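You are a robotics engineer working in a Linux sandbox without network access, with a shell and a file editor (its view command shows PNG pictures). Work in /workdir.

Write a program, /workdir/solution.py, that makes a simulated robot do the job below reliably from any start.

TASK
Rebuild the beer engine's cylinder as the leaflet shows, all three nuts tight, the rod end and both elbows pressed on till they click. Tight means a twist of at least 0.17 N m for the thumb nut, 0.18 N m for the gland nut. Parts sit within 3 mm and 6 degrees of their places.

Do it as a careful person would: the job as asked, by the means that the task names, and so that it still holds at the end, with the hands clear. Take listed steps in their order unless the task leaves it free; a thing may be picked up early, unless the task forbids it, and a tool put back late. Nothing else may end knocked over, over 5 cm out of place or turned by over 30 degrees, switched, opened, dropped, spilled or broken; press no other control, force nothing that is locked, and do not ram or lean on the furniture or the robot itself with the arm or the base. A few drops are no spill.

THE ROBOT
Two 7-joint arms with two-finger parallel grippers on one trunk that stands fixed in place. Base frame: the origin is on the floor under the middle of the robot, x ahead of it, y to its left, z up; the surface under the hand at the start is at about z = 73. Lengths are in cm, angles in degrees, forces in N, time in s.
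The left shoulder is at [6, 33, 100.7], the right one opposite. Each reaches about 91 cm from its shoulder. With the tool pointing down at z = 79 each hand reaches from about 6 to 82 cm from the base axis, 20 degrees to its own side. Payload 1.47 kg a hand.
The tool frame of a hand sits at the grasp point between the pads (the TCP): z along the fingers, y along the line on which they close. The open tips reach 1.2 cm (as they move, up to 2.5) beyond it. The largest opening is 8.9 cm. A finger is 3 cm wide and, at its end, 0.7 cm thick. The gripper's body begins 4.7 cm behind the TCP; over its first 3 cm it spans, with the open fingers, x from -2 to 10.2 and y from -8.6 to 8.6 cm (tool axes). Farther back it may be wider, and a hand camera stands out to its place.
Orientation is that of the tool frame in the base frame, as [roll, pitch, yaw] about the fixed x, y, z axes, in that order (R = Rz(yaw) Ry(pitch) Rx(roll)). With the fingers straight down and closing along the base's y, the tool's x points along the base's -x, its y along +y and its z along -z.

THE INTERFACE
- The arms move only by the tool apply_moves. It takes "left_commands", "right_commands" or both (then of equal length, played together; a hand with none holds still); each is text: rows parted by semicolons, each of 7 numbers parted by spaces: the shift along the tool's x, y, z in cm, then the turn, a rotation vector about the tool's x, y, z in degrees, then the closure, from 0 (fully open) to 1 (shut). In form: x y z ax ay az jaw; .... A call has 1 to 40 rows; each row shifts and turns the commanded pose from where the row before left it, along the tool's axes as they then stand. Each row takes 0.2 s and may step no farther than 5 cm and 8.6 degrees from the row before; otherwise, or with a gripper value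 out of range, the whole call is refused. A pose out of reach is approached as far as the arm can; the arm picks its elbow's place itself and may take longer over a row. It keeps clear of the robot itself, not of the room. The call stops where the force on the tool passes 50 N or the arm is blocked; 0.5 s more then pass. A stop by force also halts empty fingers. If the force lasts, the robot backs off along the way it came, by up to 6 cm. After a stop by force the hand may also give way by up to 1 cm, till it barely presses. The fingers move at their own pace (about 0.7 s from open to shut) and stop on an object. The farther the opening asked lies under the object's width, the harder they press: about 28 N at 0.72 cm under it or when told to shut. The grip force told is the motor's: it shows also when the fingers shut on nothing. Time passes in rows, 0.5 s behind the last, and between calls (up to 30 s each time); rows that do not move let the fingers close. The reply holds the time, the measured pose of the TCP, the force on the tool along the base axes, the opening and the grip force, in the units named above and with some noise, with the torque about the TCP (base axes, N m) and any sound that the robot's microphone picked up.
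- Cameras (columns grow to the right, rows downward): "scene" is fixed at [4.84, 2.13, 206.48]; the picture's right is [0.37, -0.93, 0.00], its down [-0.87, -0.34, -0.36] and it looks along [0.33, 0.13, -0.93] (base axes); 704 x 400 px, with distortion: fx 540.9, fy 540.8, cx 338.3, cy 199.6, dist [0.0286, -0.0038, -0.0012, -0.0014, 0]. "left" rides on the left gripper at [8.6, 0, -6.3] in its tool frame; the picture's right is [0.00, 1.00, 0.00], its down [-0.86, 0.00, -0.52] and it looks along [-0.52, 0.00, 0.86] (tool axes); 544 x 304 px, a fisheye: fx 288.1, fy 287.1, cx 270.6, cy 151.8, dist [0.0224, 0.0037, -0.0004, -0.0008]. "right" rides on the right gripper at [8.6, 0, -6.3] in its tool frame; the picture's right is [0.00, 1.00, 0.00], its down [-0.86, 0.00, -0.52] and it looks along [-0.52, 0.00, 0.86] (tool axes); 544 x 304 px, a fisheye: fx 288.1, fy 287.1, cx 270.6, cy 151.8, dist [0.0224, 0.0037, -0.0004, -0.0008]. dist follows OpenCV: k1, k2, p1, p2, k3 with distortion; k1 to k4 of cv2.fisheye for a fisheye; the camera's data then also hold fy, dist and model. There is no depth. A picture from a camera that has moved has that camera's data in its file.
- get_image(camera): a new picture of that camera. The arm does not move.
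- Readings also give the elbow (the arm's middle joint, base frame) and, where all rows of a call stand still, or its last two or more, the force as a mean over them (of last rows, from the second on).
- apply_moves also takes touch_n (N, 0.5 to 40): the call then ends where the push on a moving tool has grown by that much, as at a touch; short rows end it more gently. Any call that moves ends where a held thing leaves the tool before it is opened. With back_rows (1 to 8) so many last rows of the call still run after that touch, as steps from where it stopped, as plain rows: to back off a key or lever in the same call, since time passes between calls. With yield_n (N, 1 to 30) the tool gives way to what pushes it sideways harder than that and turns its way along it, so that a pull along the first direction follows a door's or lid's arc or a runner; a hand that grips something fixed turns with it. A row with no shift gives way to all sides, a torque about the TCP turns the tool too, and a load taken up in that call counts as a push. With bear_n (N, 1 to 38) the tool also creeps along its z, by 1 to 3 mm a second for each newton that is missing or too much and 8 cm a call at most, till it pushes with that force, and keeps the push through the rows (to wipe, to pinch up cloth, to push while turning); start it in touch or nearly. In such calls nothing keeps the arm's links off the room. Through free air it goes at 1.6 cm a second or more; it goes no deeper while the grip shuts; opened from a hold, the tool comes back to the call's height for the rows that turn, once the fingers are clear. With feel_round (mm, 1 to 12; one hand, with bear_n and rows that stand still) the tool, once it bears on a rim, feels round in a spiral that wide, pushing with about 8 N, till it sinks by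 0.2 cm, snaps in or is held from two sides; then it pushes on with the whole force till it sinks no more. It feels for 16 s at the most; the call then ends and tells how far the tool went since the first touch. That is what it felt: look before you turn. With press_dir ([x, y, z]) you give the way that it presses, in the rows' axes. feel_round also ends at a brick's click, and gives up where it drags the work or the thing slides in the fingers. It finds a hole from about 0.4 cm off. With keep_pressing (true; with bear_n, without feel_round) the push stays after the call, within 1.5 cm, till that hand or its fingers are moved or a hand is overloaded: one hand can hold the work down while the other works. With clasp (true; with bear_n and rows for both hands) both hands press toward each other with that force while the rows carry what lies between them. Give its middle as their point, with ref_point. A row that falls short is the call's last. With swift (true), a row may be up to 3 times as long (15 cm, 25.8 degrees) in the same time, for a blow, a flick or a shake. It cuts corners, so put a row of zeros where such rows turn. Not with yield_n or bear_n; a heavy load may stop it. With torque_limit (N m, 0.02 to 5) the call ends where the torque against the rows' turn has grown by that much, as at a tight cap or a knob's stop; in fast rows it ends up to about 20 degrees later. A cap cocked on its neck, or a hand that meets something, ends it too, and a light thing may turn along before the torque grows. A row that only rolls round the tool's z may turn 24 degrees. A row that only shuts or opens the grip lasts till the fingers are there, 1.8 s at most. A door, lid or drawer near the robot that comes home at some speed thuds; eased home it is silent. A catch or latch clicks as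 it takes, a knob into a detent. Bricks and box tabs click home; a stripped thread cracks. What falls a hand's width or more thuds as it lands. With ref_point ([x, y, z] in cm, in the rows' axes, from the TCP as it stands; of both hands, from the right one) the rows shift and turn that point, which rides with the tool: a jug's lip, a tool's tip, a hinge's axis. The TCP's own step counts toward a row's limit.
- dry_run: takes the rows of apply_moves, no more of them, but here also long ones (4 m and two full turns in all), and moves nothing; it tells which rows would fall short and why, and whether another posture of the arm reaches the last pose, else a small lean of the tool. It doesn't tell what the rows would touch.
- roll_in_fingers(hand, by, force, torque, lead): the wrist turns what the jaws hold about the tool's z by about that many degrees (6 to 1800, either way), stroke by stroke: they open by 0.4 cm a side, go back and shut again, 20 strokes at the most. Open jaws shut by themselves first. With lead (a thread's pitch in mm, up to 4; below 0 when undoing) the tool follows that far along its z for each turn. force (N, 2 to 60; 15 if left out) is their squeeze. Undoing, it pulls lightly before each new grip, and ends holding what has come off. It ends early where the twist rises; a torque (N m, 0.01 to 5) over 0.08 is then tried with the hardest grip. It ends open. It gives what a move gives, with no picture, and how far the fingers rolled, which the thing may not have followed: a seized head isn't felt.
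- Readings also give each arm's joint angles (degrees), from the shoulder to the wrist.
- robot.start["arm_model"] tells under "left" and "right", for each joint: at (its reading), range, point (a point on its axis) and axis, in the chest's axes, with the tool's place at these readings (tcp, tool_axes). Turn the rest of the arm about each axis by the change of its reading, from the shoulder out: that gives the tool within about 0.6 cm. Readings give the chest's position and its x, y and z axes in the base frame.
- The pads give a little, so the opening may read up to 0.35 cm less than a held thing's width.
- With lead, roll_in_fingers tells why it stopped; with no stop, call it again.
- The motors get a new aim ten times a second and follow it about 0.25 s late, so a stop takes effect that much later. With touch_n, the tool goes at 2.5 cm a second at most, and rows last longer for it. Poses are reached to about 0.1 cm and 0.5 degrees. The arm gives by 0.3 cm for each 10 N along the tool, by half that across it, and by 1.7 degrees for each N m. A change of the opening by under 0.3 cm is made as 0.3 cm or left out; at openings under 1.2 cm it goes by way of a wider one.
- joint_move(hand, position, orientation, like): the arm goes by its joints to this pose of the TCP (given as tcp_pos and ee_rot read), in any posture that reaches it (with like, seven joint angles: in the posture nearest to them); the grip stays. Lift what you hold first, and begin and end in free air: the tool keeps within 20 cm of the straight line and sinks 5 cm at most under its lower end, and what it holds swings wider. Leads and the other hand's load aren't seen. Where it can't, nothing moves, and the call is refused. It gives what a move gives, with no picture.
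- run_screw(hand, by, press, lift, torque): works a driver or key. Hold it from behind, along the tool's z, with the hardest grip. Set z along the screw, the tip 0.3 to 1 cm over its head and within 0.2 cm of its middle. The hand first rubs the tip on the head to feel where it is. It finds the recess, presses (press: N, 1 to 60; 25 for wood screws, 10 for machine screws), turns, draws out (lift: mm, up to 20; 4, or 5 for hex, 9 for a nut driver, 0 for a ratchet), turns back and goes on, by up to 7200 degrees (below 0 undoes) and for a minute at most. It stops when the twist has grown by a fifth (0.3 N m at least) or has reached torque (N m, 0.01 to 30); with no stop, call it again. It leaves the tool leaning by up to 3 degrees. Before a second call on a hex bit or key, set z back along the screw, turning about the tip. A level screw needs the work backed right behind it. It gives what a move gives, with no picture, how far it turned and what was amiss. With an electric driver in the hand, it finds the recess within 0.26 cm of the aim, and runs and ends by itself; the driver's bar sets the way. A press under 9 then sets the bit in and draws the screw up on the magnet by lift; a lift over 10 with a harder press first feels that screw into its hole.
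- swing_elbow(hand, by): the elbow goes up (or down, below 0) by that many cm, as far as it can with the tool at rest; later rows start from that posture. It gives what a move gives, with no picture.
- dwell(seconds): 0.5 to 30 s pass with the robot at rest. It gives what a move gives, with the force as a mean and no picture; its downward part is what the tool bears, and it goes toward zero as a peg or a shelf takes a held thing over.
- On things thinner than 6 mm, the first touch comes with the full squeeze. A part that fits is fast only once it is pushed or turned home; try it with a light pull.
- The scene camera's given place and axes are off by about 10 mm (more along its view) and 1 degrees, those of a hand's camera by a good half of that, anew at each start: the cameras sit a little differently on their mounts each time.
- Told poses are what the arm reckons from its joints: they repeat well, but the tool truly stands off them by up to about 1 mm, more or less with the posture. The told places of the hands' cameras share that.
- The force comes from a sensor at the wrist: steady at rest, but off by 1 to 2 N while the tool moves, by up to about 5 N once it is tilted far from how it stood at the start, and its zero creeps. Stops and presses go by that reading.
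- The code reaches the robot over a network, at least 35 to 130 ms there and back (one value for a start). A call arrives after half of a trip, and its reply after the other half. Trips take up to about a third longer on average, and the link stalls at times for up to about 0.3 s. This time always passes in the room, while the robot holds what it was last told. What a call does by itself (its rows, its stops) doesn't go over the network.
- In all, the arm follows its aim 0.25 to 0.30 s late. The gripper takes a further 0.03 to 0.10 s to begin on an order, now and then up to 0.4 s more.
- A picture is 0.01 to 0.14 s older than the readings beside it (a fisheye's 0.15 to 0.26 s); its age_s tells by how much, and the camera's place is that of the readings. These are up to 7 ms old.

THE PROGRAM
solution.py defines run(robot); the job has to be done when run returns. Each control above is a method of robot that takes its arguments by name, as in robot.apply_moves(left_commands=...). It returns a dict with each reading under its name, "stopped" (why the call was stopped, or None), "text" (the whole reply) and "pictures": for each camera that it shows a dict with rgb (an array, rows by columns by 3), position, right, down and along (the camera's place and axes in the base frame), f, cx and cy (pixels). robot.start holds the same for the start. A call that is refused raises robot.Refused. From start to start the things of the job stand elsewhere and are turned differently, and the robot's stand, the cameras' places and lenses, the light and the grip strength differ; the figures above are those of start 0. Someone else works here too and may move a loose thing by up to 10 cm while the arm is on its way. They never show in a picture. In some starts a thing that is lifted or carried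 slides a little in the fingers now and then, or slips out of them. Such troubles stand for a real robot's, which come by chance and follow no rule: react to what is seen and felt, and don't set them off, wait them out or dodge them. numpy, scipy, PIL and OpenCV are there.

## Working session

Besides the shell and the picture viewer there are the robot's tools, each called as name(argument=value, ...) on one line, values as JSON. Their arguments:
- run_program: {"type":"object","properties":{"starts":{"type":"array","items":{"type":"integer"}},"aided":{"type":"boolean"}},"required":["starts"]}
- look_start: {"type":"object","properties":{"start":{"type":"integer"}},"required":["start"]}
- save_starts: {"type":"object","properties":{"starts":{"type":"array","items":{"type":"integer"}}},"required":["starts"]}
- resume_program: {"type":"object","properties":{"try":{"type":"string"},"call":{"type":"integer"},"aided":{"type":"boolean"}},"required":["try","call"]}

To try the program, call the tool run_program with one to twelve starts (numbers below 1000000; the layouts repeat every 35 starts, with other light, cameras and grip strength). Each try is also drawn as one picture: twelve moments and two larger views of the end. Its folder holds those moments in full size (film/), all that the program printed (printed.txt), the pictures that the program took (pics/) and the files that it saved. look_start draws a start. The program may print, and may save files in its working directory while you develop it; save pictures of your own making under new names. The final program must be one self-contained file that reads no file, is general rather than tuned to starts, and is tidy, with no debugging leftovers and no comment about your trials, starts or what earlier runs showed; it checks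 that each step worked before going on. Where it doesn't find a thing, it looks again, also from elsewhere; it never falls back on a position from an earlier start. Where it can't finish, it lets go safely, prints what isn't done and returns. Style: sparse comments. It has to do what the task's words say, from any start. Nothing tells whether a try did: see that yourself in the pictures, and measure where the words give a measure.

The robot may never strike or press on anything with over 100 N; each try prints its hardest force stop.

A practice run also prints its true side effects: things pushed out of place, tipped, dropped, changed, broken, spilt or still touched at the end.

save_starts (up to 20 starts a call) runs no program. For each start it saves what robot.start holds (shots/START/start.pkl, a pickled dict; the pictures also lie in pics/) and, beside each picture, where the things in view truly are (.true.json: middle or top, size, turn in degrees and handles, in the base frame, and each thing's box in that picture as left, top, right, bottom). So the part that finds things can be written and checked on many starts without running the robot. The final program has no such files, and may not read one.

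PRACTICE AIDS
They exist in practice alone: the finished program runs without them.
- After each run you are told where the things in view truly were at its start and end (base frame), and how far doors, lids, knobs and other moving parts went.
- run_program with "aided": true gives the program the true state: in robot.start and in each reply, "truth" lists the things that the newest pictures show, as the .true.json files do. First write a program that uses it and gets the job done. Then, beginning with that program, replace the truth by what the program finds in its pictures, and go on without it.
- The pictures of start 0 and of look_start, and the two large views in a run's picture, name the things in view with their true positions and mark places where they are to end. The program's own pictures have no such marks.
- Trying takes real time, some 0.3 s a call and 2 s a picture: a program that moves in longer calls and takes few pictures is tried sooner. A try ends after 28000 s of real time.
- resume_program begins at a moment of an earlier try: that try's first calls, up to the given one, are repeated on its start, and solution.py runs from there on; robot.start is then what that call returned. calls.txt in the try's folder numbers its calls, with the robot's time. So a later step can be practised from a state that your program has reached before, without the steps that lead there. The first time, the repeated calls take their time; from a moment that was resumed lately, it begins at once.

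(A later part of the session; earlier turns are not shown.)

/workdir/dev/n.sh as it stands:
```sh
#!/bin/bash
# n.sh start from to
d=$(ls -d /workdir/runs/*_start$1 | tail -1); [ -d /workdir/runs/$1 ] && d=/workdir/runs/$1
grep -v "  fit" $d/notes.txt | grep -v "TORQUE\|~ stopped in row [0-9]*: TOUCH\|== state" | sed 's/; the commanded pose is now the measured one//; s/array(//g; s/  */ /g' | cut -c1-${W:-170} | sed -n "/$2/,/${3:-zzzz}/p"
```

```bash
cd /workdir && for k in 630 1; do echo "== $k"; dev/n.sh $k "# inlet" "# outlet" | grep -v "hold err\|press True"; done; echo == 14;  dev/n.sh 14 "# rod_seal" "# gland"; dev/n.sh 14 "# inlet" "# outlet" | grep -v "hold err"
```

```text
== 630
[618] # inlet_elbow
[618] move inlet elbow right p55 w3.3 s4.8 via [-20. -0. 1.1]
[631] close True 3.31 23.3 err [-0.11 0.05 -0.01] tilt 90/90
[639] lower 0.42 [ 0.27 -0.41 0.59] err [-0.02 0.03 0.15] tilt 0/0
[641] move inlet elbow right p-34 w1.8 s1.7 
[651] close True 1.79 24.5 err [-0.02 -0.03 0. ] tilt 1/0
[653] ~ stopped in row 6: the held thing left the tool
[653] !! inlet_elbow: the inlet elbow has left the fingers
[660] seated inlet elbow (-11.7,-2.3,-0.4-3.2 y-144 t90) saw None merit 0.09 n 173
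[669] sought [('inlet elbow', [-11.9, -2.4, 0.7]), 90, '(-11.7,-2.3,-0.4-3.2 y-144 t90)')] merit 0.47 n 194
[669] move inlet elbow left p90 w3.3 s7.8 via [ -7.6 -19.3 0.9]
[679] close True 3.27 23.4 err [0.01 0.11 0.71] tilt 90/90
[685] lower -0.04 [-0.89 0.87 3.65] err [0.06 0.06 0.71] tilt 90/90
[687] move inlet elbow right p55 w3.3 s5.0 via [-20. -0. 1.1]
[700] ~ stopped in row 1: the held thing left the tool
[702] close False 4.41 0.0 
[702] move inlet elbow right p55 w3.3 s5.0 via [-20. -0. 1.1]
[712] close False 4.41 0.1 
[712] move inlet elbow right p55 w3.3 s5.0 via [-20. -0. 1.1]
[722] close False 4.41 0.0 
[722] move inlet elbow right p55 w3.3 s5.0 via [-20. -0. 1.1]
[732] close False 4.41 0.0 
[732] move inlet elbow right p55 w3.3 s5.0 via [-20. -0. 1.1]
[742] close False 4.41 0.1 
[742] move inlet elbow right p55 w3.3 s5.0 via [-20. -0. 1.1]
[752] close False 4.41 0.1 
[752] move inlet elbow right p55 w3.3 s5.0 via [-20. -0. 1.1]
[762] close False 4.41 0.0 
[762] move inlet elbow right p55 w3.3 s5.0 via [-20. -0. 1.1]
[774] sought [('inlet elbow', [ -7.1, -22.9, 0.7]), 90, '(-6.9,-22.4,-0.2-3.4 y-113 t90)')] merit 0.65 n 190
[774] !! inlet_elbow: the inlet elbow could not be taken
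[774] move inlet elbow right p55 w3.3 s5.0 via [-20. -0. 1.1]
[784] close False 4.41 0.1 
[784] move inlet elbow right p55 w3.3 s5.0 via [-20. -0. 1.1]
[794] close False 4.41 0.1 
[794] move inlet elbow right p55 w3.3 s5.0 via [-20. -0. 1.1]
[802] ~ stopped in row 1: the held thing left the tool
[804] close False 4.41 0.0 
[804] move inlet elbow right p55 w3.3 s5.0 via [-20. -0. 1.1]
[814] sought [('inlet elbow', [ -8. , -24.8, 0.7]), 90, '(-7.7,-24.2,-0.2-3.4 y-113 t90)')] merit 0.66 n 192
[814] move inlet elbow right p55 w3.3 s5.0 via [-20. -0. 1.1]
[824] close False 4.45 0.0 
[824] move inlet elbow right p55 w3.3 s5.0 via [-20. -0. 1.1]
[836] sought [('inlet elbow', [ -8.9, -26.5, 0.7]), 90, '(-8.8,-26.5,-0.5-1.9 y66 t90)')] merit 0.89 n 190
[836] move inlet elbow right p55 w3.3 s5.0 via [-20. -0. 1.1]
[844] close True 3.27 27.5 err [ 0.14 -0.07 -0.01] tilt 90/90
[850] lower 0.48 [-0.13 -0.13 0.2 ] err [-0.06 0.03 0.13] tilt 1/0
[852] move inlet elbow right p-34 w1.8 s1.7 
[862] close True 1.79 20.3 err [-0.02 -0. -0. ] tilt 0/0
[870] lower 0.17 [ 0.76 -0.06 0.44] err [-0.07 -0.05 -0.03] tilt 0/0
[876] seated inlet elbow (-6.5,-0.0,2.2-5.5 y-89 t0) saw ([-0.01, -0.04, 0.2 ]), 'tilt 0 yaw 1.6') merit 0.81 n 88
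[887] ~ heard: snap
[892] seated inlet elbow (-6.6,-0.0,2.1-5.4 y-89 t0) saw ([ 0. , -0.02, 0.08]), 'tilt 1 yaw 1.5') merit 0.83 n 78
[892] # outlet_elbow
== 1
[624] # inlet_elbow
[624] move inlet elbow right p55 w3.3 s5.2 via [-20. -0. 1.1]
[635] close True 3.33 23.5 err [ 0.07 0.01 -0. ] tilt 90/90
[642] lower 0.37 [-0.23 -0.05 -0.01] err [-0.03 0.01 0.06] tilt 0/0
[644] move inlet elbow right p-34 w1.8 s1.7 
[654] close True 1.81 24.8 err [-0.06 -0.02 0.05] tilt 0/0
[656] ~ stopped in row 5: the held thing left the tool
[656] !! inlet_elbow: the inlet elbow has left the fingers
[663] seated inlet elbow (-12.8,1.5,-0.5-1.9 y-89 t90) saw None merit 0.10 n 190
[674] sought [('inlet elbow', [-13. , 1.6, 0.7]), 90, '(-12.8,1.5,-0.5-1.9 y-89 t90)')] merit 0.90 n 207
[674] move inlet elbow right p55 w3.3 s5.1 via [-20. -0. 1.1]
[687] close True 3.33 27.4 err [ 0.07 0.03 -0. ] tilt 90/90
[693] lower 0.42 [ 0.24 0.01 -0.19] err [ 0.02 -0.05 -0.02] tilt 1/0
[695] move inlet elbow right p-34 w1.8 s1.7 
[703] close True 1.81 19.8 err [0.06 0.04 0.05] tilt 0/0
[713] lower 0.17 [ 0.36 -0.01 0.33] err [-0.03 -0.01 0.02] tilt 0/0
[720] seated inlet elbow (-6.6,-0.1,2.2-5.5 y-88 t0) saw ([ 0. , -0.01, 0.19]), 'tilt 0 yaw 2.5') merit 0.77 n 97
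[727] close True 1.81 20.3 err [-0.03 0.03 0.29] tilt 0/0
[728] turned [-0.03 0.05 -0.05] [ 0.33 -0.39 0.11]
[731] seated inlet elbow (-6.5,-0.1,2.2-5.5 y-90 t0) saw ([ 0. , -0.02, 0.21]), 'tilt 0 yaw -0.4') merit 0.79 n 97
[746] ~ heard: snap
[751] seated inlet elbow (-6.6,-0.1,2.1-5.4 y-90 t0) saw ([-0.02, 0.04, -0.11]), 'tilt 1 yaw 1.0') merit 0.76 n 55
[751] # outlet_elbow
== 14
[567] # rod_seal
[567] move rod seal left p0 w1.8 s3.3 
[576] close True 1.44 4.2 err [ 0.08 -0.05 0. ] tilt 0/0
[579] hold err [ 0.14 -0.1 0.07] tilt 0/2
[583] lower 4.72 [ 0.29 -1.06 -1.74] err [ 0.08 -0.15 0.14] tilt 9/0
[598] press False 4.66:3 4.65:9 4.53:13 4.23:15 4.22:20 4.21:23 4.18:25 4.14:28 4.10:29 4.03:29 3.96:30 3.93:6 3.93:1 3.93:1 err [ 0.01 -0.14 0.33] tilt 12/0
[601] seated rod seal (0.1,-0.1,23.1-24.6 y-1 t12) saw None merit 0.11 n 33
[605] seated rod seal (0.1,-0.1,23.1-24.6 y-1 t12) saw ([-0.14, -0.01, 4.44]), 'tilt 1 yaw -0.0') merit 0.18 n 213
[605] !! rod_seal: the rod seal does not sit right
[612] close True 1.79 11.7 err [ 0.11 -0.15 -0.17] tilt 12/0
[613] lower 4.46 [0.1 0.04 0.41] err [ 0.09 -0.17 -0.16] tilt 12/0
[638] press True 4.45:6 4.38:13 4.35:17 4.33:21 4.31:24 4.28:27 4.24:29 4.20:28 2.10:6 1.85:8 1.39:10 0.81:9 0.36:9 0.17:10 0.16:15 0.16:19 0.14:23 0.03:24 0.03:4 0.03:0 
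[641] seated rod seal (0.0,-0.1,19.0-20.0 y-2 t0) saw ([-0. , 0.01, -0.08]), 'tilt 0 yaw 0.0') merit 0.59 n 41
[641] # gland_nut
[689] # inlet_elbow
[689] move inlet elbow right p55 w3.3 s5.1 via [-19.9 0. 1.1]
[700] close True 3.26 22.9 err [ 0.02 0.01 -0.07] tilt 90/91
[706] lower 0.42 [-0.01 -0.03 -0.02] err [ 0.05 -0.06 0.18] tilt 0/0
[708] move inlet elbow right p-34 w1.8 s1.7 
[716] close True 1.79 19.6 err [-0.02 0.02 0.01] tilt 0/0
[724] lower 0.42 [0.3 0.16 0.17] err [0.1 0.34 0.01] tilt 0/0
[727] press False 0.41:3 0.40:4 0.40:2 err [ 0.12 0.35 -0.07] tilt 0/0
[730] seated inlet elbow (-6.4,0.2,2.2-5.5 y-118 t0) saw ([0.03, 0.03, 0.2 ]), 'tilt 1 yaw -25.0') merit 0.72 n 90
[737] close True 1.79 20.1 err [0.03 0.11 0.17] tilt 0/0
[738] turned [-0.11 -0.07 -0.11] [-0.37 0.36 -0.07]
[741] seated inlet elbow (-6.6,0.0,2.2-5.5 y-96 t0) saw ([ 0.01, -0.03, 0.18]), 'tilt 0 yaw -9.3') merit 0.73 n 93
[748] close True 1.79 19.6 err [-0.01 -0.07 0.16] tilt 0/0
[749] turned [-0.13 -0.08 -0.12] [-0.01 0.18 -0.05]
[752] seated inlet elbow (-6.5,-0.2,2.2-5.5 y-87 t0) saw ([-0. , -0.02, 0.19]), 'tilt 0 yaw -2.8') merit 0.57 n 93
[759] close True 1.79 19.9 err [-0.01 -0.08 0.16] tilt 0/0
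[760] turned [-0.13 -0.07 -0.11] [0.01 0.04 0.14]
[763] seated inlet elbow (-6.5,-0.2,2.2-5.5 y-83 t0) saw ([-0. , 0.06, 0.22]), 'tilt 0 yaw 6.7') merit 0.82 n 92
[770] close True 1.79 19.4 err [ 0.05 -0.02 0.16] tilt 0/0
[771] turned [-0.14 -0.12 -0.11] [-0.05 -0.69 1.95]
[773] !! inlet_elbow: the inlet elbow points the wrong way
[780] close True 1.79 19.7 err [0.09 0.06 0.17] tilt 0/0
[783] press True -0.02:3 -0.03:4 -0.02:3 err [0.02 0.06 0.18] tilt 0/0
[786] seated inlet elbow (-6.6,-0.1,2.2-5.5 y-90 t0) saw ([ 0. , -0.01, 0.2 ]), 'tilt 0 yaw 0.3') merit 0.73 n 93
[797] ~ heard: snap
[799] press True 0.27:4 0.26:9 0.24:13 0.19:16 0.13:20 0.16:4 0.15:2 
[802] seated inlet elbow (-6.6,-0.1,2.1-5.4 y-90 t0) saw ([-0.01, -0.05, 0.02]), 'tilt 1 yaw -2.2') merit 0.81 n 44
[802] # outlet_elbow
```

```bash
cd /workdir && wc -l src/* && cat src/a_geom.py src/b_shot.py src/c_models.py
```

```text
   220 src/a_geom.py
   178 src/b_shot.py
   174 src/c_models.py
    83 src/d_arm.py
   340 src/e_hand.py
   359 src/f_find.py
   165 src/g_cell.py
   132 src/h_grips.py
   178 src/i_plan.py
   426 src/j_handle.py
    85 src/k_nuts.py
   233 src/l_job.py
     9 src/z_run.py
  2582 total
"""Rebuilds the beer engine's cylinder. Lengths in cm, angles in degrees, base frame."""
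import math
from contextlib import suppress
from itertools import islice, product

import cv2
import numpy as np
from scipy.spatial.distance import cdist
from scipy.spatial.transform import Rotation

HANDS = ("left", "right")
UP = np.array([0.0, 0.0, 1.0])
DOWN = np.diag([-1.0, 1.0, -1.0])
WIDEST = 8.88
CAMERA = np.array([8.6, 0.0, -6.3])
HOVER, CLOSE = 7.0, 3.7
GIVE = np.array([0.015, 0.015, 0.03])


class Trouble(Exception):
    """A step did not work."""


# ---------------------------------------------------------------- frames

def turn(v):
    return cv2.Rodrigues(np.radians(np.asarray(v, float)))[0]


def turn_of(R):
    return Rotation.from_matrix(R).as_rotvec(degrees=True)


def frame(p=(0, 0, 0), R=None):
    T = np.eye(4)
    T[:3, 3] = p
    if R is not None:
        T[:3, :3] = R
    return T


def shift(x=0.0, y=0.0, z=0.0):
    return frame((x, y, z))


def spin(x=0.0, y=0.0, z=0.0):
    return frame(R=turn((x, y, z)))


def above(T, by):
    return shift(z=by) @ T


def inv(T):
    return frame(-T[:3, :3].T @ T[:3, 3], T[:3, :3].T)


def carry(T, P):
    return np.asarray(P, float) @ T[:3, :3].T + T[:3, 3]


def carry_all(poses, p):
    return poses[:, :3, :3] @ np.asarray(p, float) + poses[:, :3, 3]


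def nudged(T, d):
    """T shifted by d[:3] and turned about its own origin by d[3:6], both in the outer axes."""
    return frame(T[:3, 3] + d[:3], turn(d[3:6]) @ T[:3, :3])


def unit(v):
    v = np.asarray(v, float)
    return v / (np.linalg.norm(v, axis=-1, keepdims=True) + 1e-12)


def norm(v):
    return float(np.linalg.norm(v))


def wrap(a):
    return (a + 180.0) % 360.0 - 180.0


def heading(v):
    return math.degrees(math.atan2(v[1], v[0]))


def between(a, b):
    return math.degrees(math.acos(np.clip(unit(a) @ unit(b), -1, 1)))


def swing(a, b):
    """The shortest turn that takes direction a to direction b."""
    axis = np.cross(a, b)
    if norm(axis) < 1e-9:
        axis = np.cross(a, (0.3, 0.5, 0.8))
    return turn(unit(axis) * between(a, b))


def apart(A, B):
    return norm(A[:2, 3] - B[:2, 3])


# ---------------------------------------------------------------- solids

class Lathe:
    """A solid of revolution about its z; outline and bore are lists of (z, radius)."""

    def __init__(self, outline, bore=None, at=None, rims=None):
        self.outline = np.array(outline, float)
        self.bore = None if bore is None else np.array(bore, float)
        self.at = np.eye(4) if at is None else at
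        self.back = inv(self.at)
        mouths = [] if bore is None else [bore[0], bore[-1]]
        self.rims = list(outline) + mouths if rims is None else rims

    def depth(self, P):
        """Roughly the distance of the points from the solid; below zero inside it."""
        x, y, z = np.moveaxis(carry(self.back, P), -1, 0)
        r = np.hypot(x, y)
        side = r - np.interp(z, *self.outline.T)
        if self.bore is not None:
            side = np.maximum(side, np.interp(z, *self.bore.T) - r)
        ends = np.maximum(self.outline[0, 0] - z, z - self.outline[-1, 0])
        return np.where((side > 0) & (ends > 0), np.hypot(side, ends), np.maximum(side, ends))

    def edges(self, eye, step):
        ex, ey, ez = carry(self.back, eye)
        P, T = [], []
        for z, r in self.rims:
            a = np.linspace(0, 2 * np.pi, max(16, int(6.3 * r / step)), endpoint=False)
            c, s = np.cos(a), np.sin(a)
            P.append(np.stack([r * c, r * s, z + 0 * a], 1))
            T.append(np.stack([-s, c, 0 * a], 1))
        for (z0, r0), (z1, r1) in zip(self.outline, self.outline[1:]):
            if z1 - z0 < 0.05:
                continue
            k = (r0 + (r1 - r0) / (z1 - z0) * (ez - z0)) / (math.hypot(ex, ey) + 1e-9)
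            if abs(k) >= 1:
                continue
            n = max(1, int((z1 - z0) / step))
            t = (np.arange(n)[:, None] + 0.5) / n
            for a in math.atan2(ey, ex) + math.acos(k) * np.array([1, -1]):
                p0 = np.array([r0 * math.cos(a), r0 * math.sin(a), z0])
                p1 = np.array([r1 * math.cos(a), r1 * math.sin(a), z1])
                P.append(p0 + t * (p1 - p0))
                T.append(np.tile(unit(p1 - p0), (n, 1)))
        if not P:
            return np.zeros((0, 3)), np.zeros((0, 3))
        return carry(self.at, np.vstack(P)), np.vstack(T) @ self.at[:3, :3].T


class Box:
    def __init__(self, low, high):
        self.low, self.high = np.array(low, float), np.array(high, float)

    def depth(self, P):
        d = np.maximum(self.low - P, P - self.high)
        return np.linalg.norm(np.maximum(d, 0), axis=-1) + np.minimum(d.max(-1), 0)

    def edges(self, eye, step):
        P, T = [], []
        for i in range(3):
            j, k = (i + 1) % 3, (i + 2) % 3
            n = max(1, int((self.high[i] - self.low[i]) / step))
            for a in (self.low[j], self.high[j]):
                for b in (self.low[k], self.high[k]):
                    p = np.empty((n, 3))
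                    p[:, i] = self.low[i] + (np.arange(n) + 0.5) / n * (self.high[i] - self.low[i])
                    p[:, j], p[:, k] = a, b
                    P.append(p)
                    T.append(np.tile(np.eye(3)[i], (n, 1)))
        return np.vstack(P), np.vstack(T)


class Mouth:
    """The round edge of a hole in a face whose normal is z."""

    def __init__(self, x, y, z, r):
        self.ring = Lathe([(z, r), (z, r)], at=shift(x, y), rims=[(z, r)])

    def depth(self, P):
        return np.full(P.shape[:-1], 1e3)

    def edges(self, eye, step):
        return self.ring.edges(eye, step / 2)


class Wire:
    """A straight edge by itself."""

    def __init__(self, a, b):
        self.a, self.b = np.array(a, float), np.array(b, float)

    def edges(self, eye, step):
        n = max(1, int(norm(self.b - self.a) / step))
        return self.a + (np.arange(n)[:, None] + 0.5) / n * (self.b - self.a), np.tile(unit(self.b - self.a), (n, 1))


def depth_in(solids, P):
    return np.min([s.depth(P) for s in solids], axis=0)


RAY_STEPS = np.cumsum(np.linspace(0.06, 0.6, 26))


def hidden(solids, P, eye, far=0.0):
    """Which points the solids hide from the eye; beyond the first few cm, up to far, roughly."""
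    steps = np.r_[RAY_STEPS, np.arange(RAY_STEPS[-1] + 0.7, far, 0.9)]
    depth = depth_in(solids, P[:, None] + unit(eye - P)[:, None] * steps[:, None])
    return (depth < np.where(steps > RAY_STEPS[-1], 0.25, -0.015)).any(1)


def screened(screens, P, eye):
    """Which points lie behind one of the screens, pairs of solids and pose."""
    behind = np.zeros(len(P), bool)
    for solids, pose in screens if len(P) else ():
        back = inv(pose)
        behind |= hidden(solids, carry(back, P), carry(back, eye), min(norm(eye - P.mean(0)), 28))
    return behind


# ---------------------------------------------------------------- pictures

class Shot:
    """A picture, with the told place of its camera and of the tool that carries it."""

    def __init__(self, picture, mount, tool=None, opening=WIDEST):
        self.rgb = np.ascontiguousarray(picture["rgb"])
        self.smooth = cv2.GaussianBlur(self.rgb.astype(np.float32), (0, 0), 0.6)
        axes = np.stack([picture[k] for k in ("right", "down", "along")], 1)
        u, _, v = np.linalg.svd(axes)
        self.told = frame(picture["position"], u @ v)
        self.mount, self.tool, self.opening = mount, tool, opening
        self.focal = np.array([picture["f"], picture.get("fy", picture["f"])])
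        self.centre = np.array([picture["cx"], picture["cy"]])
        self.dist = np.array(picture.get("dist", [0] * 5), float)
        self.fisheye = picture.get("model") == "fisheye"
        self.size = np.array(self.rgb.shape[1::-1])
        self.blind = np.zeros(self.rgb.shape[:2], np.uint8)
        if tool is not None:
            self.mask_fingers()

    def place(self, mount=None):
        m = self.mount if mount is None else mount
        return self.told @ frame(m[:3], turn(m[3:]))

    def lens(self, Q):
        x, y, z = np.moveaxis(Q, -1, 0)
        k = self.dist
        if self.fisheye:
            r = np.hypot(x, y) + 1e-12
            t = np.arctan2(r, z)
            s = t * (1 + t * t * (k[0] + t * t * (k[1] + t * t * (k[2] + t * t * k[3])))) / r
            s = np.where(t < 1.45, s, 9 / r)
            return self.centre + self.focal * np.stack([x * s, y * s], -1)
        z = np.maximum(z, 0.8 * np.hypot(x, y) + 1e-9)
        x, y = x / z, y / z
        q = x * x + y * y
        s = 1 + q * (k[0] + q * (k[1] + q * k[4]))
        return self.centre + self.focal * np.stack([x * s + 2 * k[2] * x * y + k[3] * (q + 2 * x * x),
                                                    y * s + k[2] * (q + 2 * y * y) + 2 * k[3] * x * y], -1)

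    def pixel(self, P):
        return self.lens(carry(inv(self.place()), P))

    def ray(self, uv):
        uv = np.asarray(uv, float)
        K = np.array([[self.focal[0], 0, self.centre[0]], [0, self.focal[1], self.centre[1]], [0, 0, 1]])
        undo = cv2.fisheye.undistortPoints if self.fisheye else cv2.undistortPoints
        n = undo(uv.reshape(-1, 1, 2), K, self.dist).reshape(-1, 2)
        return unit(np.c_[n, np.ones(len(n))] @ self.place()[:3, :3].T).reshape(uv.shape[:-1] + (3,))

    def at_height(self, uv, z):
        eye, d = self.place()[:3, 3], self.ray(uv)
        return eye + d * (z - eye[2]) / np.minimum(d[..., 2:], -1e-3)

    def mask_fingers(self):
        self.blind[:] = 0
        for corners in finger_hulls(self.opening):
            t = np.linspace(0, 1, 5)[:, None, None, None]
            dense = (corners[:, None] * t + corners[None] * (1 - t)).reshape(-1, 3)
            uv = self.pixel(carry(self.tool, dense))
            cv2.fillConvexPoly(self.blind, cv2.convexHull(np.round(uv).astype(np.int32)), 1)
        grow = 5 if self.mount.any() else 45
        self.blind = cv2.dilate(self.blind, np.ones((grow, grow), np.uint8))

    def mask_sheet(self, pose, low, high):
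        """Leaves out what an upright rectangle (in the yz plane of pose) covers."""
        Y, Z = np.meshgrid(np.linspace(low[0], high[0], 16), np.linspace(low[1], high[1], 12))
        uv = self.pixel(carry(pose, np.stack([0 * Y, Y, Z], -1)))
        for quad in np.stack([uv[:-1, :-1], uv[1:, :-1], uv[1:, 1:], uv[:-1, 1:]], 2).reshape(-1, 4, 2):
            if np.ptp(quad, axis=0).max() < 200:
                cv2.fillConvexPoly(self.blind, np.round(quad).astype(np.int32), 1)

    def sees(self, uv, border=2):
        inside = ((uv >= border) & (uv <= self.size - 1 - border)).all(-1)
        u, v = np.moveaxis(np.clip(np.round(uv), 0, self.size - 1).astype(int), -1, 0)
        return inside & (self.blind[v, u] == 0)


def sample(image, uv):
    flat = uv.reshape(len(uv), -1, 2).astype(np.float32)
    out = cv2.remap(image, flat[..., 0], flat[..., 1], cv2.INTER_LINEAR, borderMode=cv2.BORDER_REPLICATE)
    return out.reshape(uv.shape[:-1] + image.shape[2:])


def tip_reach(opening):
    """How far the finger tips stand beyond the TCP."""
    return math.sqrt(5.5 ** 2 - (opening / 2 - 0.9) ** 2) - 2.99


def finger_hulls(opening):
    tip, half = tip_reach(opening), opening / 2
    pad = [(x, half + y, tip - z) for x in (-1.6, 1.6) for y, z in ((0, 0), (0.75, 0), (0, 4.0), (1.35, 4.0))]
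    link = [(x, half + y, tip - z) for x in (-1.6, 1.6) for y, z in ((0.2, 3.6), (1.8, 3.6), (-1, 7), (3.6, 6.5))]
    return [np.array(h) * (1, side, 1) for h in (pad, link) for side in (-1, 1)]


# ---------------------------------------------------------------- fitting models to edges

class Sight:
    """A body in a shot. relative(x) gives the body's pose in the camera's axes for parameters x."""

    def __init__(self, shot, solids, relative, screens=(), clear=False, masked=True):
        self.shot, self.image, self.solids, self.relative = shot, shot.smooth, solids, relative
        self.screens, self.clear, self.masked = screens, clear, masked

    def outline(self, x):
        shot, T = self.shot, self.relative(x)
        eye = inv(T)[:3, 3]
        step = max(0.08, 3.0 * norm(eye) / shot.focal[0])
        parts = [s.edges(eye, step) for s in self.solids]
        P, tangent = np.vstack([p for p, _ in parts]), np.vstack([t for _, t in parts])
        uv = shot.lens(carry(T, P))
        keep = shot.sees(uv, 3) if self.masked else ((uv > 3) & (uv < shot.size - 4)).all(1)
        P, tangent, uv = P[keep], tangent[keep], uv[keep]
        keep = np.ones(len(P), bool)
        if len(P) and not self.clear:
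            keep &= ~hidden(self.solids, P, eye)
        keep[keep] = ~screened(self.screens, carry(shot.place() @ T, P[keep]), shot.place()[:3, 3])
        self.P, tangent, self.uv = P[keep], tangent[keep], uv[keep]
        self.along = unit(shot.lens(carry(T, self.P + 0.01 * tangent)) - self.uv)
        self.normal = self.along[:, ::-1] * (1, -1)

    def profiles(self, reach):
        """The strength of the colour step at half-pixel offsets across each outline point."""
        offsets = np.arange(-reach - 1, reach + 1.01, 0.5)
        line = self.uv[:, None] + offsets[:, None] * self.normal[:, None]
        colour = sum(sample(self.image, line + k * self.along[:, None]) for k in (-1, 0, 1)) / 3
        step = np.linalg.norm(colour[:, 2:] - colour[:, :-2], axis=2)
        return offsets[1:-1], step, step / (colour[:, 1:-1].mean(2) + 40)

    def match(self, x, reach):
        self.outline(x)
        if not len(self.P):
            self.target, self.weight = self.uv, np.zeros(0)
            return
        offsets, step, contrast = self.profiles(reach)
        a, b, c = step[:, :-2], step[:, 1:-1], step[:, 2:]
        offsets, contrast = offsets[1:-1], contrast[:, 1:-1]
        merit = ((b >= a) & (b > c)) * np.sqrt(contrast) * np.exp(-0.6 * (offsets / reach) ** 2)
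        i, j = np.arange(len(b)), merit.argmax(1)
        a, b, c = a[i, j], b[i, j], c[i, j]
        offset = offsets[j] + 0.25 * np.clip((c - a) / (2 * b - a - c + 1e-6), -1, 1)
        self.target = self.uv + offset[:, None] * self.normal
        self.weight = (merit[i, j] > 0) * np.clip((contrast[i, j] - 0.025) / 0.08, 0, 1)

    def misses(self, x):
        return ((self.shot.lens(carry(self.relative(x), self.P)) - self.target) * self.normal).sum(1)


class Fit:
    """Gauss-Newton on the edges of several sights, with a Gaussian prior of the given spread."""

    def __init__(self, sights, start, spread, reaches=(5, 4, 3, 2, 2, 1.5), centre=None, matched=False):
        x, spread = np.array(start, float), np.array(spread, float)
        centre = x.copy() if centre is None else np.array(centre, float)
        free = np.flatnonzero(spread > 0)
        stiff = 1 / spread[free] ** 2
        for reach in reaches:
            for s in () if matched else sights:
                s.match(x, reach)
            weight = np.concatenate([s.weight for s in sights])
            miss = np.concatenate([s.misses(x) for s in sights])
            J = np.stack([np.concatenate([s.misses(x + 1e-3 * np.eye(len(x))[k]) for s in sights]) - miss
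                          for k in free], 1) * 1e3
            d = np.zeros(len(free))
            for scale in (0.6, 0.4, 0.3, 0.3):
                w = 0.5 * weight / (1 + ((miss + J @ d) / (scale * reach)) ** 2) ** 2
                H = (J.T * w) @ J + np.diag(stiff)
                d = -np.linalg.solve(H, (J.T * w) @ miss + stiff * (x - centre)[free])
            x[free] += d
        self.x, self.count = x, len(miss)
        self.error = np.zeros(len(x))
        self.error[free] = np.sqrt(np.diag(np.linalg.inv(H)))
        self.shares = [float(np.mean(s.weight * (abs(s.misses(x)) < 0.9))) if len(s.weight) else 0.0 for s in sights]
        self.share = float(np.mean(weight * (abs(miss + J @ d) < 0.9))) if len(miss) else 0.0


# ---------------------------------------------------------------- the things of the job
# The bottom end's frame lies on the bench under the cylinder's axis, with the IN tab toward -x.

BENCH = 73.0
SEAT, FLOOR, TIE_TOP, TIE_APART = 3.05, 3.2, 17.65, 5.0
INLET_X, OUTLET_X = -5.82, -4.6
BARREL_TALL, TOP_THICK, BOSS_TOP, PISTON_TALL = 11.75, 1.3, 4.3, 21.0
STEM, BLOCK_TOP, BLOCK_X = 1.07, 2.2, -19.97


def tube(tall, outer, inner):
    return [Lathe([(0, outer), (tall, outer)], [(0, inner), (tall, inner)])]


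def elbow(stem):
    return [Lathe([(0, stem - 0.1), (0.15, stem), (STEM, stem), (STEM + 0.01, 0.89), (3.12, 0.89), (3.29, 0.72)],
                  rims=[(0, stem - 0.1), (STEM + 0.01, 0.89), (3.29, 0.72)]),
            Lathe([(0.8, 0.47), (1.95, 0.47), (2.38, 0.36)], at=shift(z=2.5) @ spin(y=-90), rims=[(2.38, 0.36)])]


BALL = [(2.9 + 0.73 * math.sin(t), 0.73 * math.cos(t)) for t in (-0.9, -0.45, 0, 0.45, 0.9, 1.35)]
BOTTOM_END = [Box((-8.65, -7.9, 0), (6.3, 7.9, 0.55)), Box((-3.75, -6.27, 0.55), (3.75, 6.27, SEAT)),
              Box((-7.4, -1.6, 0.55), (-3.75, 1.6, SEAT)), Mouth(INLET_X, 0, SEAT, 0.66), Mouth(0, 0, SEAT, 0.52),
              *[Lathe([(SEAT, 0.28), (TIE_TOP, 0.28)], at=shift(y=y)) for y in (-TIE_APART, TIE_APART)]]
BLOCK = [Box((-2.25, -8, 0), (2.25, 8, BLOCK_TOP)), Mouth(0, 0, BLOCK_TOP, 0.65),
         Mouth(0, 6, BLOCK_TOP, 0.5), Mouth(0, -6, BLOCK_TOP, 0.5)]
TOWER = [Lathe([(3.2, 2.9), (15.1, 2.9)]), Box((-3.1, -6.3, 15.1), (3.1, 6.3, 18.3)), Box((-7, -1.5, 15.1), (-3.1, 1.5, 18.7)),
         Lathe([(18.3, 1.7), (20.4, 1.7), (20.41, 0.5), (24.2, 0.5)])]
LEAFLET = [Box((0, -21.15, 0), (0.05, 21.15, 30))]
LEAFLET_LEAN = 28.4

# The wall behind the bench, and generous balls round its lamps and round the side table.
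WALL = 39.0
FURNITURE = np.array([(x, y, 48.5, 10.0) for x in (23, 32) for y in (-37, 47, 65)] + [(x, -69, 12, 16) for x in (-8, 6, 20, 34)])
SHAPES = {
    "barrel seal": tube(0.62, 2.94, 2.48),
    "inlet valve": [Lathe([(0, 0.42), (1.35, 0.42), (1.36, 0.95), (1.55, 1.15), (1.65, 1.12), (1.66, 0.71),
                           (2.75, 0.71), (2.86, 0.6)], rims=[(0, 0.42), (1.55, 1.15), (2.8, 0.68)])],
    "barrel": [Lathe([(0, 2.42), (0.6, 2.42), (0.61, 2.69), (11.08, 2.69), (11.09, 2.42), (BARREL_TALL, 2.42)],
                     [(0, 2.17), (BARREL_TALL, 2.17)])],
    "piston": [Lathe([(0, 2.02), (2.65, 2.02), (2.66, 0.5), (20.82, 0.5), (PISTON_TALL, 0.33)])],
    "piston flap": tube(0.8, 1.69, 0.57),
    "top end": [Box((-3.1, -6.3, 0), (3.1, 6.3, TOP_THICK)), Box((-6, -1.5, 0), (-3.1, 1.5, TOP_THICK)),
                Mouth(OUTLET_X, 0, TOP_THICK, 0.5), Mouth(0, TIE_APART, TOP_THICK, 0.35),
                Mouth(0, -TIE_APART, TOP_THICK, 0.35), Mouth(0, 0, BOSS_TOP, 0.97),
                Lathe([(TOP_THICK, 1.28), (BOSS_TOP, 1.28)])],
    "thumb nut": [Lathe([(0, 0.87), (0.4, 0.87), (0.41, 1.23), (1.63, 1.23), (1.78, 1.12)], [(0, 0.32), (1.78, 0.32)],
                        rims=[(0, 0.87), (0.41, 1.23), (1.72, 1.17), (1.78, 0.32)])],
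    "rod seal": tube(1.0, 0.88, 0.58),
    "gland nut": [Lathe([(0, 1.68), (1.85, 1.68), (1.98, 1.6)], [(0, 1.3), (1.5, 1.3), (1.51, 0.57), (1.98, 0.57)],
                        rims=[(0, 1.68), (1.92, 1.64), (1.98, 0.57)])],
    "rod end": [Lathe([(0, 0.94), (1.55, 0.94), (1.9, 0.44)] + BALL, [(0, 0.58), (1.2, 0.55), (1.21, -1)],
                      rims=[(0, 0.94), (1.55, 0.94), (0, 0.6)])],
    "inlet elbow": elbow(0.6),
    "outlet elbow": elbow(0.44),
}


def skin(solids, gap=0.6):
    """Balls (x, y, z, radius) that stand for the solids in checks of clearance."""
    balls = []
    for s in solids:
        if isinstance(s, Box):
            ticks = [np.linspace(a, b, max(2, round((b - a) / gap / 1.3) + 1)) for a, b in zip(s.low, s.high)]
            P = np.stack(np.meshgrid(*ticks), -1).reshape(-1, 3)
            P = P[((P == s.low) | (P == s.high)).any(1)]
            balls.append(np.c_[P, np.zeros(len(P))])
        elif isinstance(s, Lathe):
            z0, z1 = s.outline[[0, -1], 0]
            heights = np.r_[np.linspace(z0, z1, int((z1 - z0) / gap) + 2), s.outline[1:-1, 0]]
            for z in np.unique(heights.round(2)):
                r = np.interp(z, *s.outline.T)
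                if r < 0.52 and z0 + r < z < z1 - r:
                    P = np.array([[0, 0, z, r]])
                else:
                    a = np.linspace(0, 2 * np.pi, max(6, int(6.3 * r / gap)), endpoint=False)
                    P = np.stack([r * np.cos(a), r * np.sin(a), z + 0 * a, 0 * a], 1)
                balls.append(np.c_[carry(s.at, P[:, :3]), P[:, 3]])
    return np.vstack(balls)


class Thing:
    def __init__(self, name, solids=None, pose=None, gap=0.6):
        self.name, self.pose = name, pose
        self.solids = SHAPES[name] if solids is None else solids
        self.skin = skin(self.solids, gap)
        self.middle = (self.skin[:, :3].min(0) + self.skin[:, :3].max(0)) / 2
        spots = np.random.default_rng(0).uniform(self.skin[:, :3].min(0), self.skin[:, :3].max(0), (6000, 3))
        self.core = spots[depth_in(self.solids, spots) < -0.1][:80]
        self.round = name not in ("top end", "inlet elbow", "outlet elbow")
        self.loose, self.lost, self.seat = solids is None, False, None
        self.faint = 0.17 if name == "barrel" else 0.3

    def balls(self, pose=None):
        return np.c_[carry(self.pose if pose is None else pose, self.skin[:, :3]), self.skin[:, 3]]

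    def sight(self, shot, relative, screens=()):
        sight = Sight(shot, self.solids, relative, screens)
        if self.name == "barrel":
            sight.image = glassy(shot)
        return sight

    def variants(self, pose, step=15):
        """The poses that look the same as this one; of a lying part only the one with its x upward."""
        if not self.round:
            return [pose]
        if abs(pose[2, 2]) < 0.6:
            return [pose @ spin(z=heading(pose[2]))]
        return [pose @ spin(z=yaw) for yaw in range(0, 360, step)]

    def flip(self):
        """Swaps the ends of a part that is the same either way up."""
        if self.name in ("barrel seal", "barrel", "piston flap", "rod seal"):
            self.pose = self.pose @ shift(z=2 * self.middle[2]) @ spin(y=180)

    @property
    def tilt(self):
        return between(self.pose[:3, 2], UP)

    @property
    def centre(self):
        return carry(self.pose, self.middle)


# ---------------------------------------------------------------- the hand's own shape

FINGER_EDGES = [Wire(np.multiply(a, (1, side, 1)), np.multiply(b, (1, side, 1))) for side in (1, -1) for a, b in (
    ((-1.457, 4.44, -0.58), (-1.457, 4.44, 0.82)), ((-1.1, 4.44, 1.08), (1.0, 4.44, 1.08)),
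    ((1.345, 4.72, 1.219), (1.345, 5.06, 1.219)), ((1.45, 5.222, 0.12), (1.45, 5.222, 1.02)))]


def slab(P, low, high):
    d = np.maximum(np.array(low) - P, P - np.array(high))
    return np.linalg.norm(np.maximum(d, 0), axis=-1) + np.minimum(d.max(-1), 0)


def rod_depth(P, a, b, radius):
    ab = b - a
    t = np.clip(((P - a) * ab).sum(-1, keepdims=True) / (ab * ab).sum(-1, keepdims=True), 0, 1)
    return np.linalg.norm(P - a - t * ab, axis=-1) - radius


def finger_depth(P, opening):
    P = np.stack([P[..., 0], abs(P[..., 1]), P[..., 2]], -1)
    tip, half = tip_reach(opening), opening / 2
    return np.minimum(slab(P, (-1.6, half, tip - 1.4), (1.6, half + 0.7, tip)),
                      slab(P, (-1.6, half, tip - 4), (1.6, half + 1.3, tip - 1.2)))


def body_depth(P, opening):
    """Distance of points in the tool's axes from all of the hand behind the finger pads."""
    x, y, z = P[..., 0], abs(P[..., 1]), P[..., 2]
    P = np.stack([x, y, z], -1)
    tip, half = tip_reach(opening), opening / 2
    knuckle = 5.2 + 0.385 * opening
    links = np.maximum(slab(P, (-1.5, min(half + 0.2, 1.4), -8.5), (1.5, knuckle, tip - 3.8)),
                       0.62 * (y - half - 1.8) + 0.78 * (z - tip + 3.8))
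    thick = np.interp(z, (-15, -4.7), (3.75, 2.3))
    body = slab(np.stack([abs(x) - thick, y, z], -1), (-9, -9, -15.5), (0, 5.1, -4.6))
    wrist = np.maximum(np.hypot(x, y) - np.interp(z, (-19, -15), (4.6, 4.0)), np.maximum(z + 15, -29 - z))
    camera = rod_depth(P, np.array([8.7, 0, -7.3]), np.array([9.3, 0, -8.2]), 1.9)
    bracket = rod_depth(P, np.array([3.0, 0, -12.2]), np.array([9, 0, -8.5]), 0.8)
    return np.min([links, body, wrist, camera, bracket, slab(P, (-5.7, -1, -11.7), (0, 1.7, -8))], axis=0)


def hand_corners(opening):
    """Balls at the hand's outermost places, behind the finger pads."""
    balls = [(8.7, 0, -7.3, 1.9), (9.3, 0, -8.2, 1.9), (0, 0, -19, 4.6), (0, 0, -24.7, 4.8)]
    for y in (-1, 1):
        balls += [(-2.3, 5.1 * y, -4.6, 0), (2.3, 5.1 * y, -4.6, 0), (-5.7, 1.7 * y, -8, 0),
                  (0, (4.4 + 0.385 * opening) * y, -5, 0.9)]
    return np.array(balls)
```

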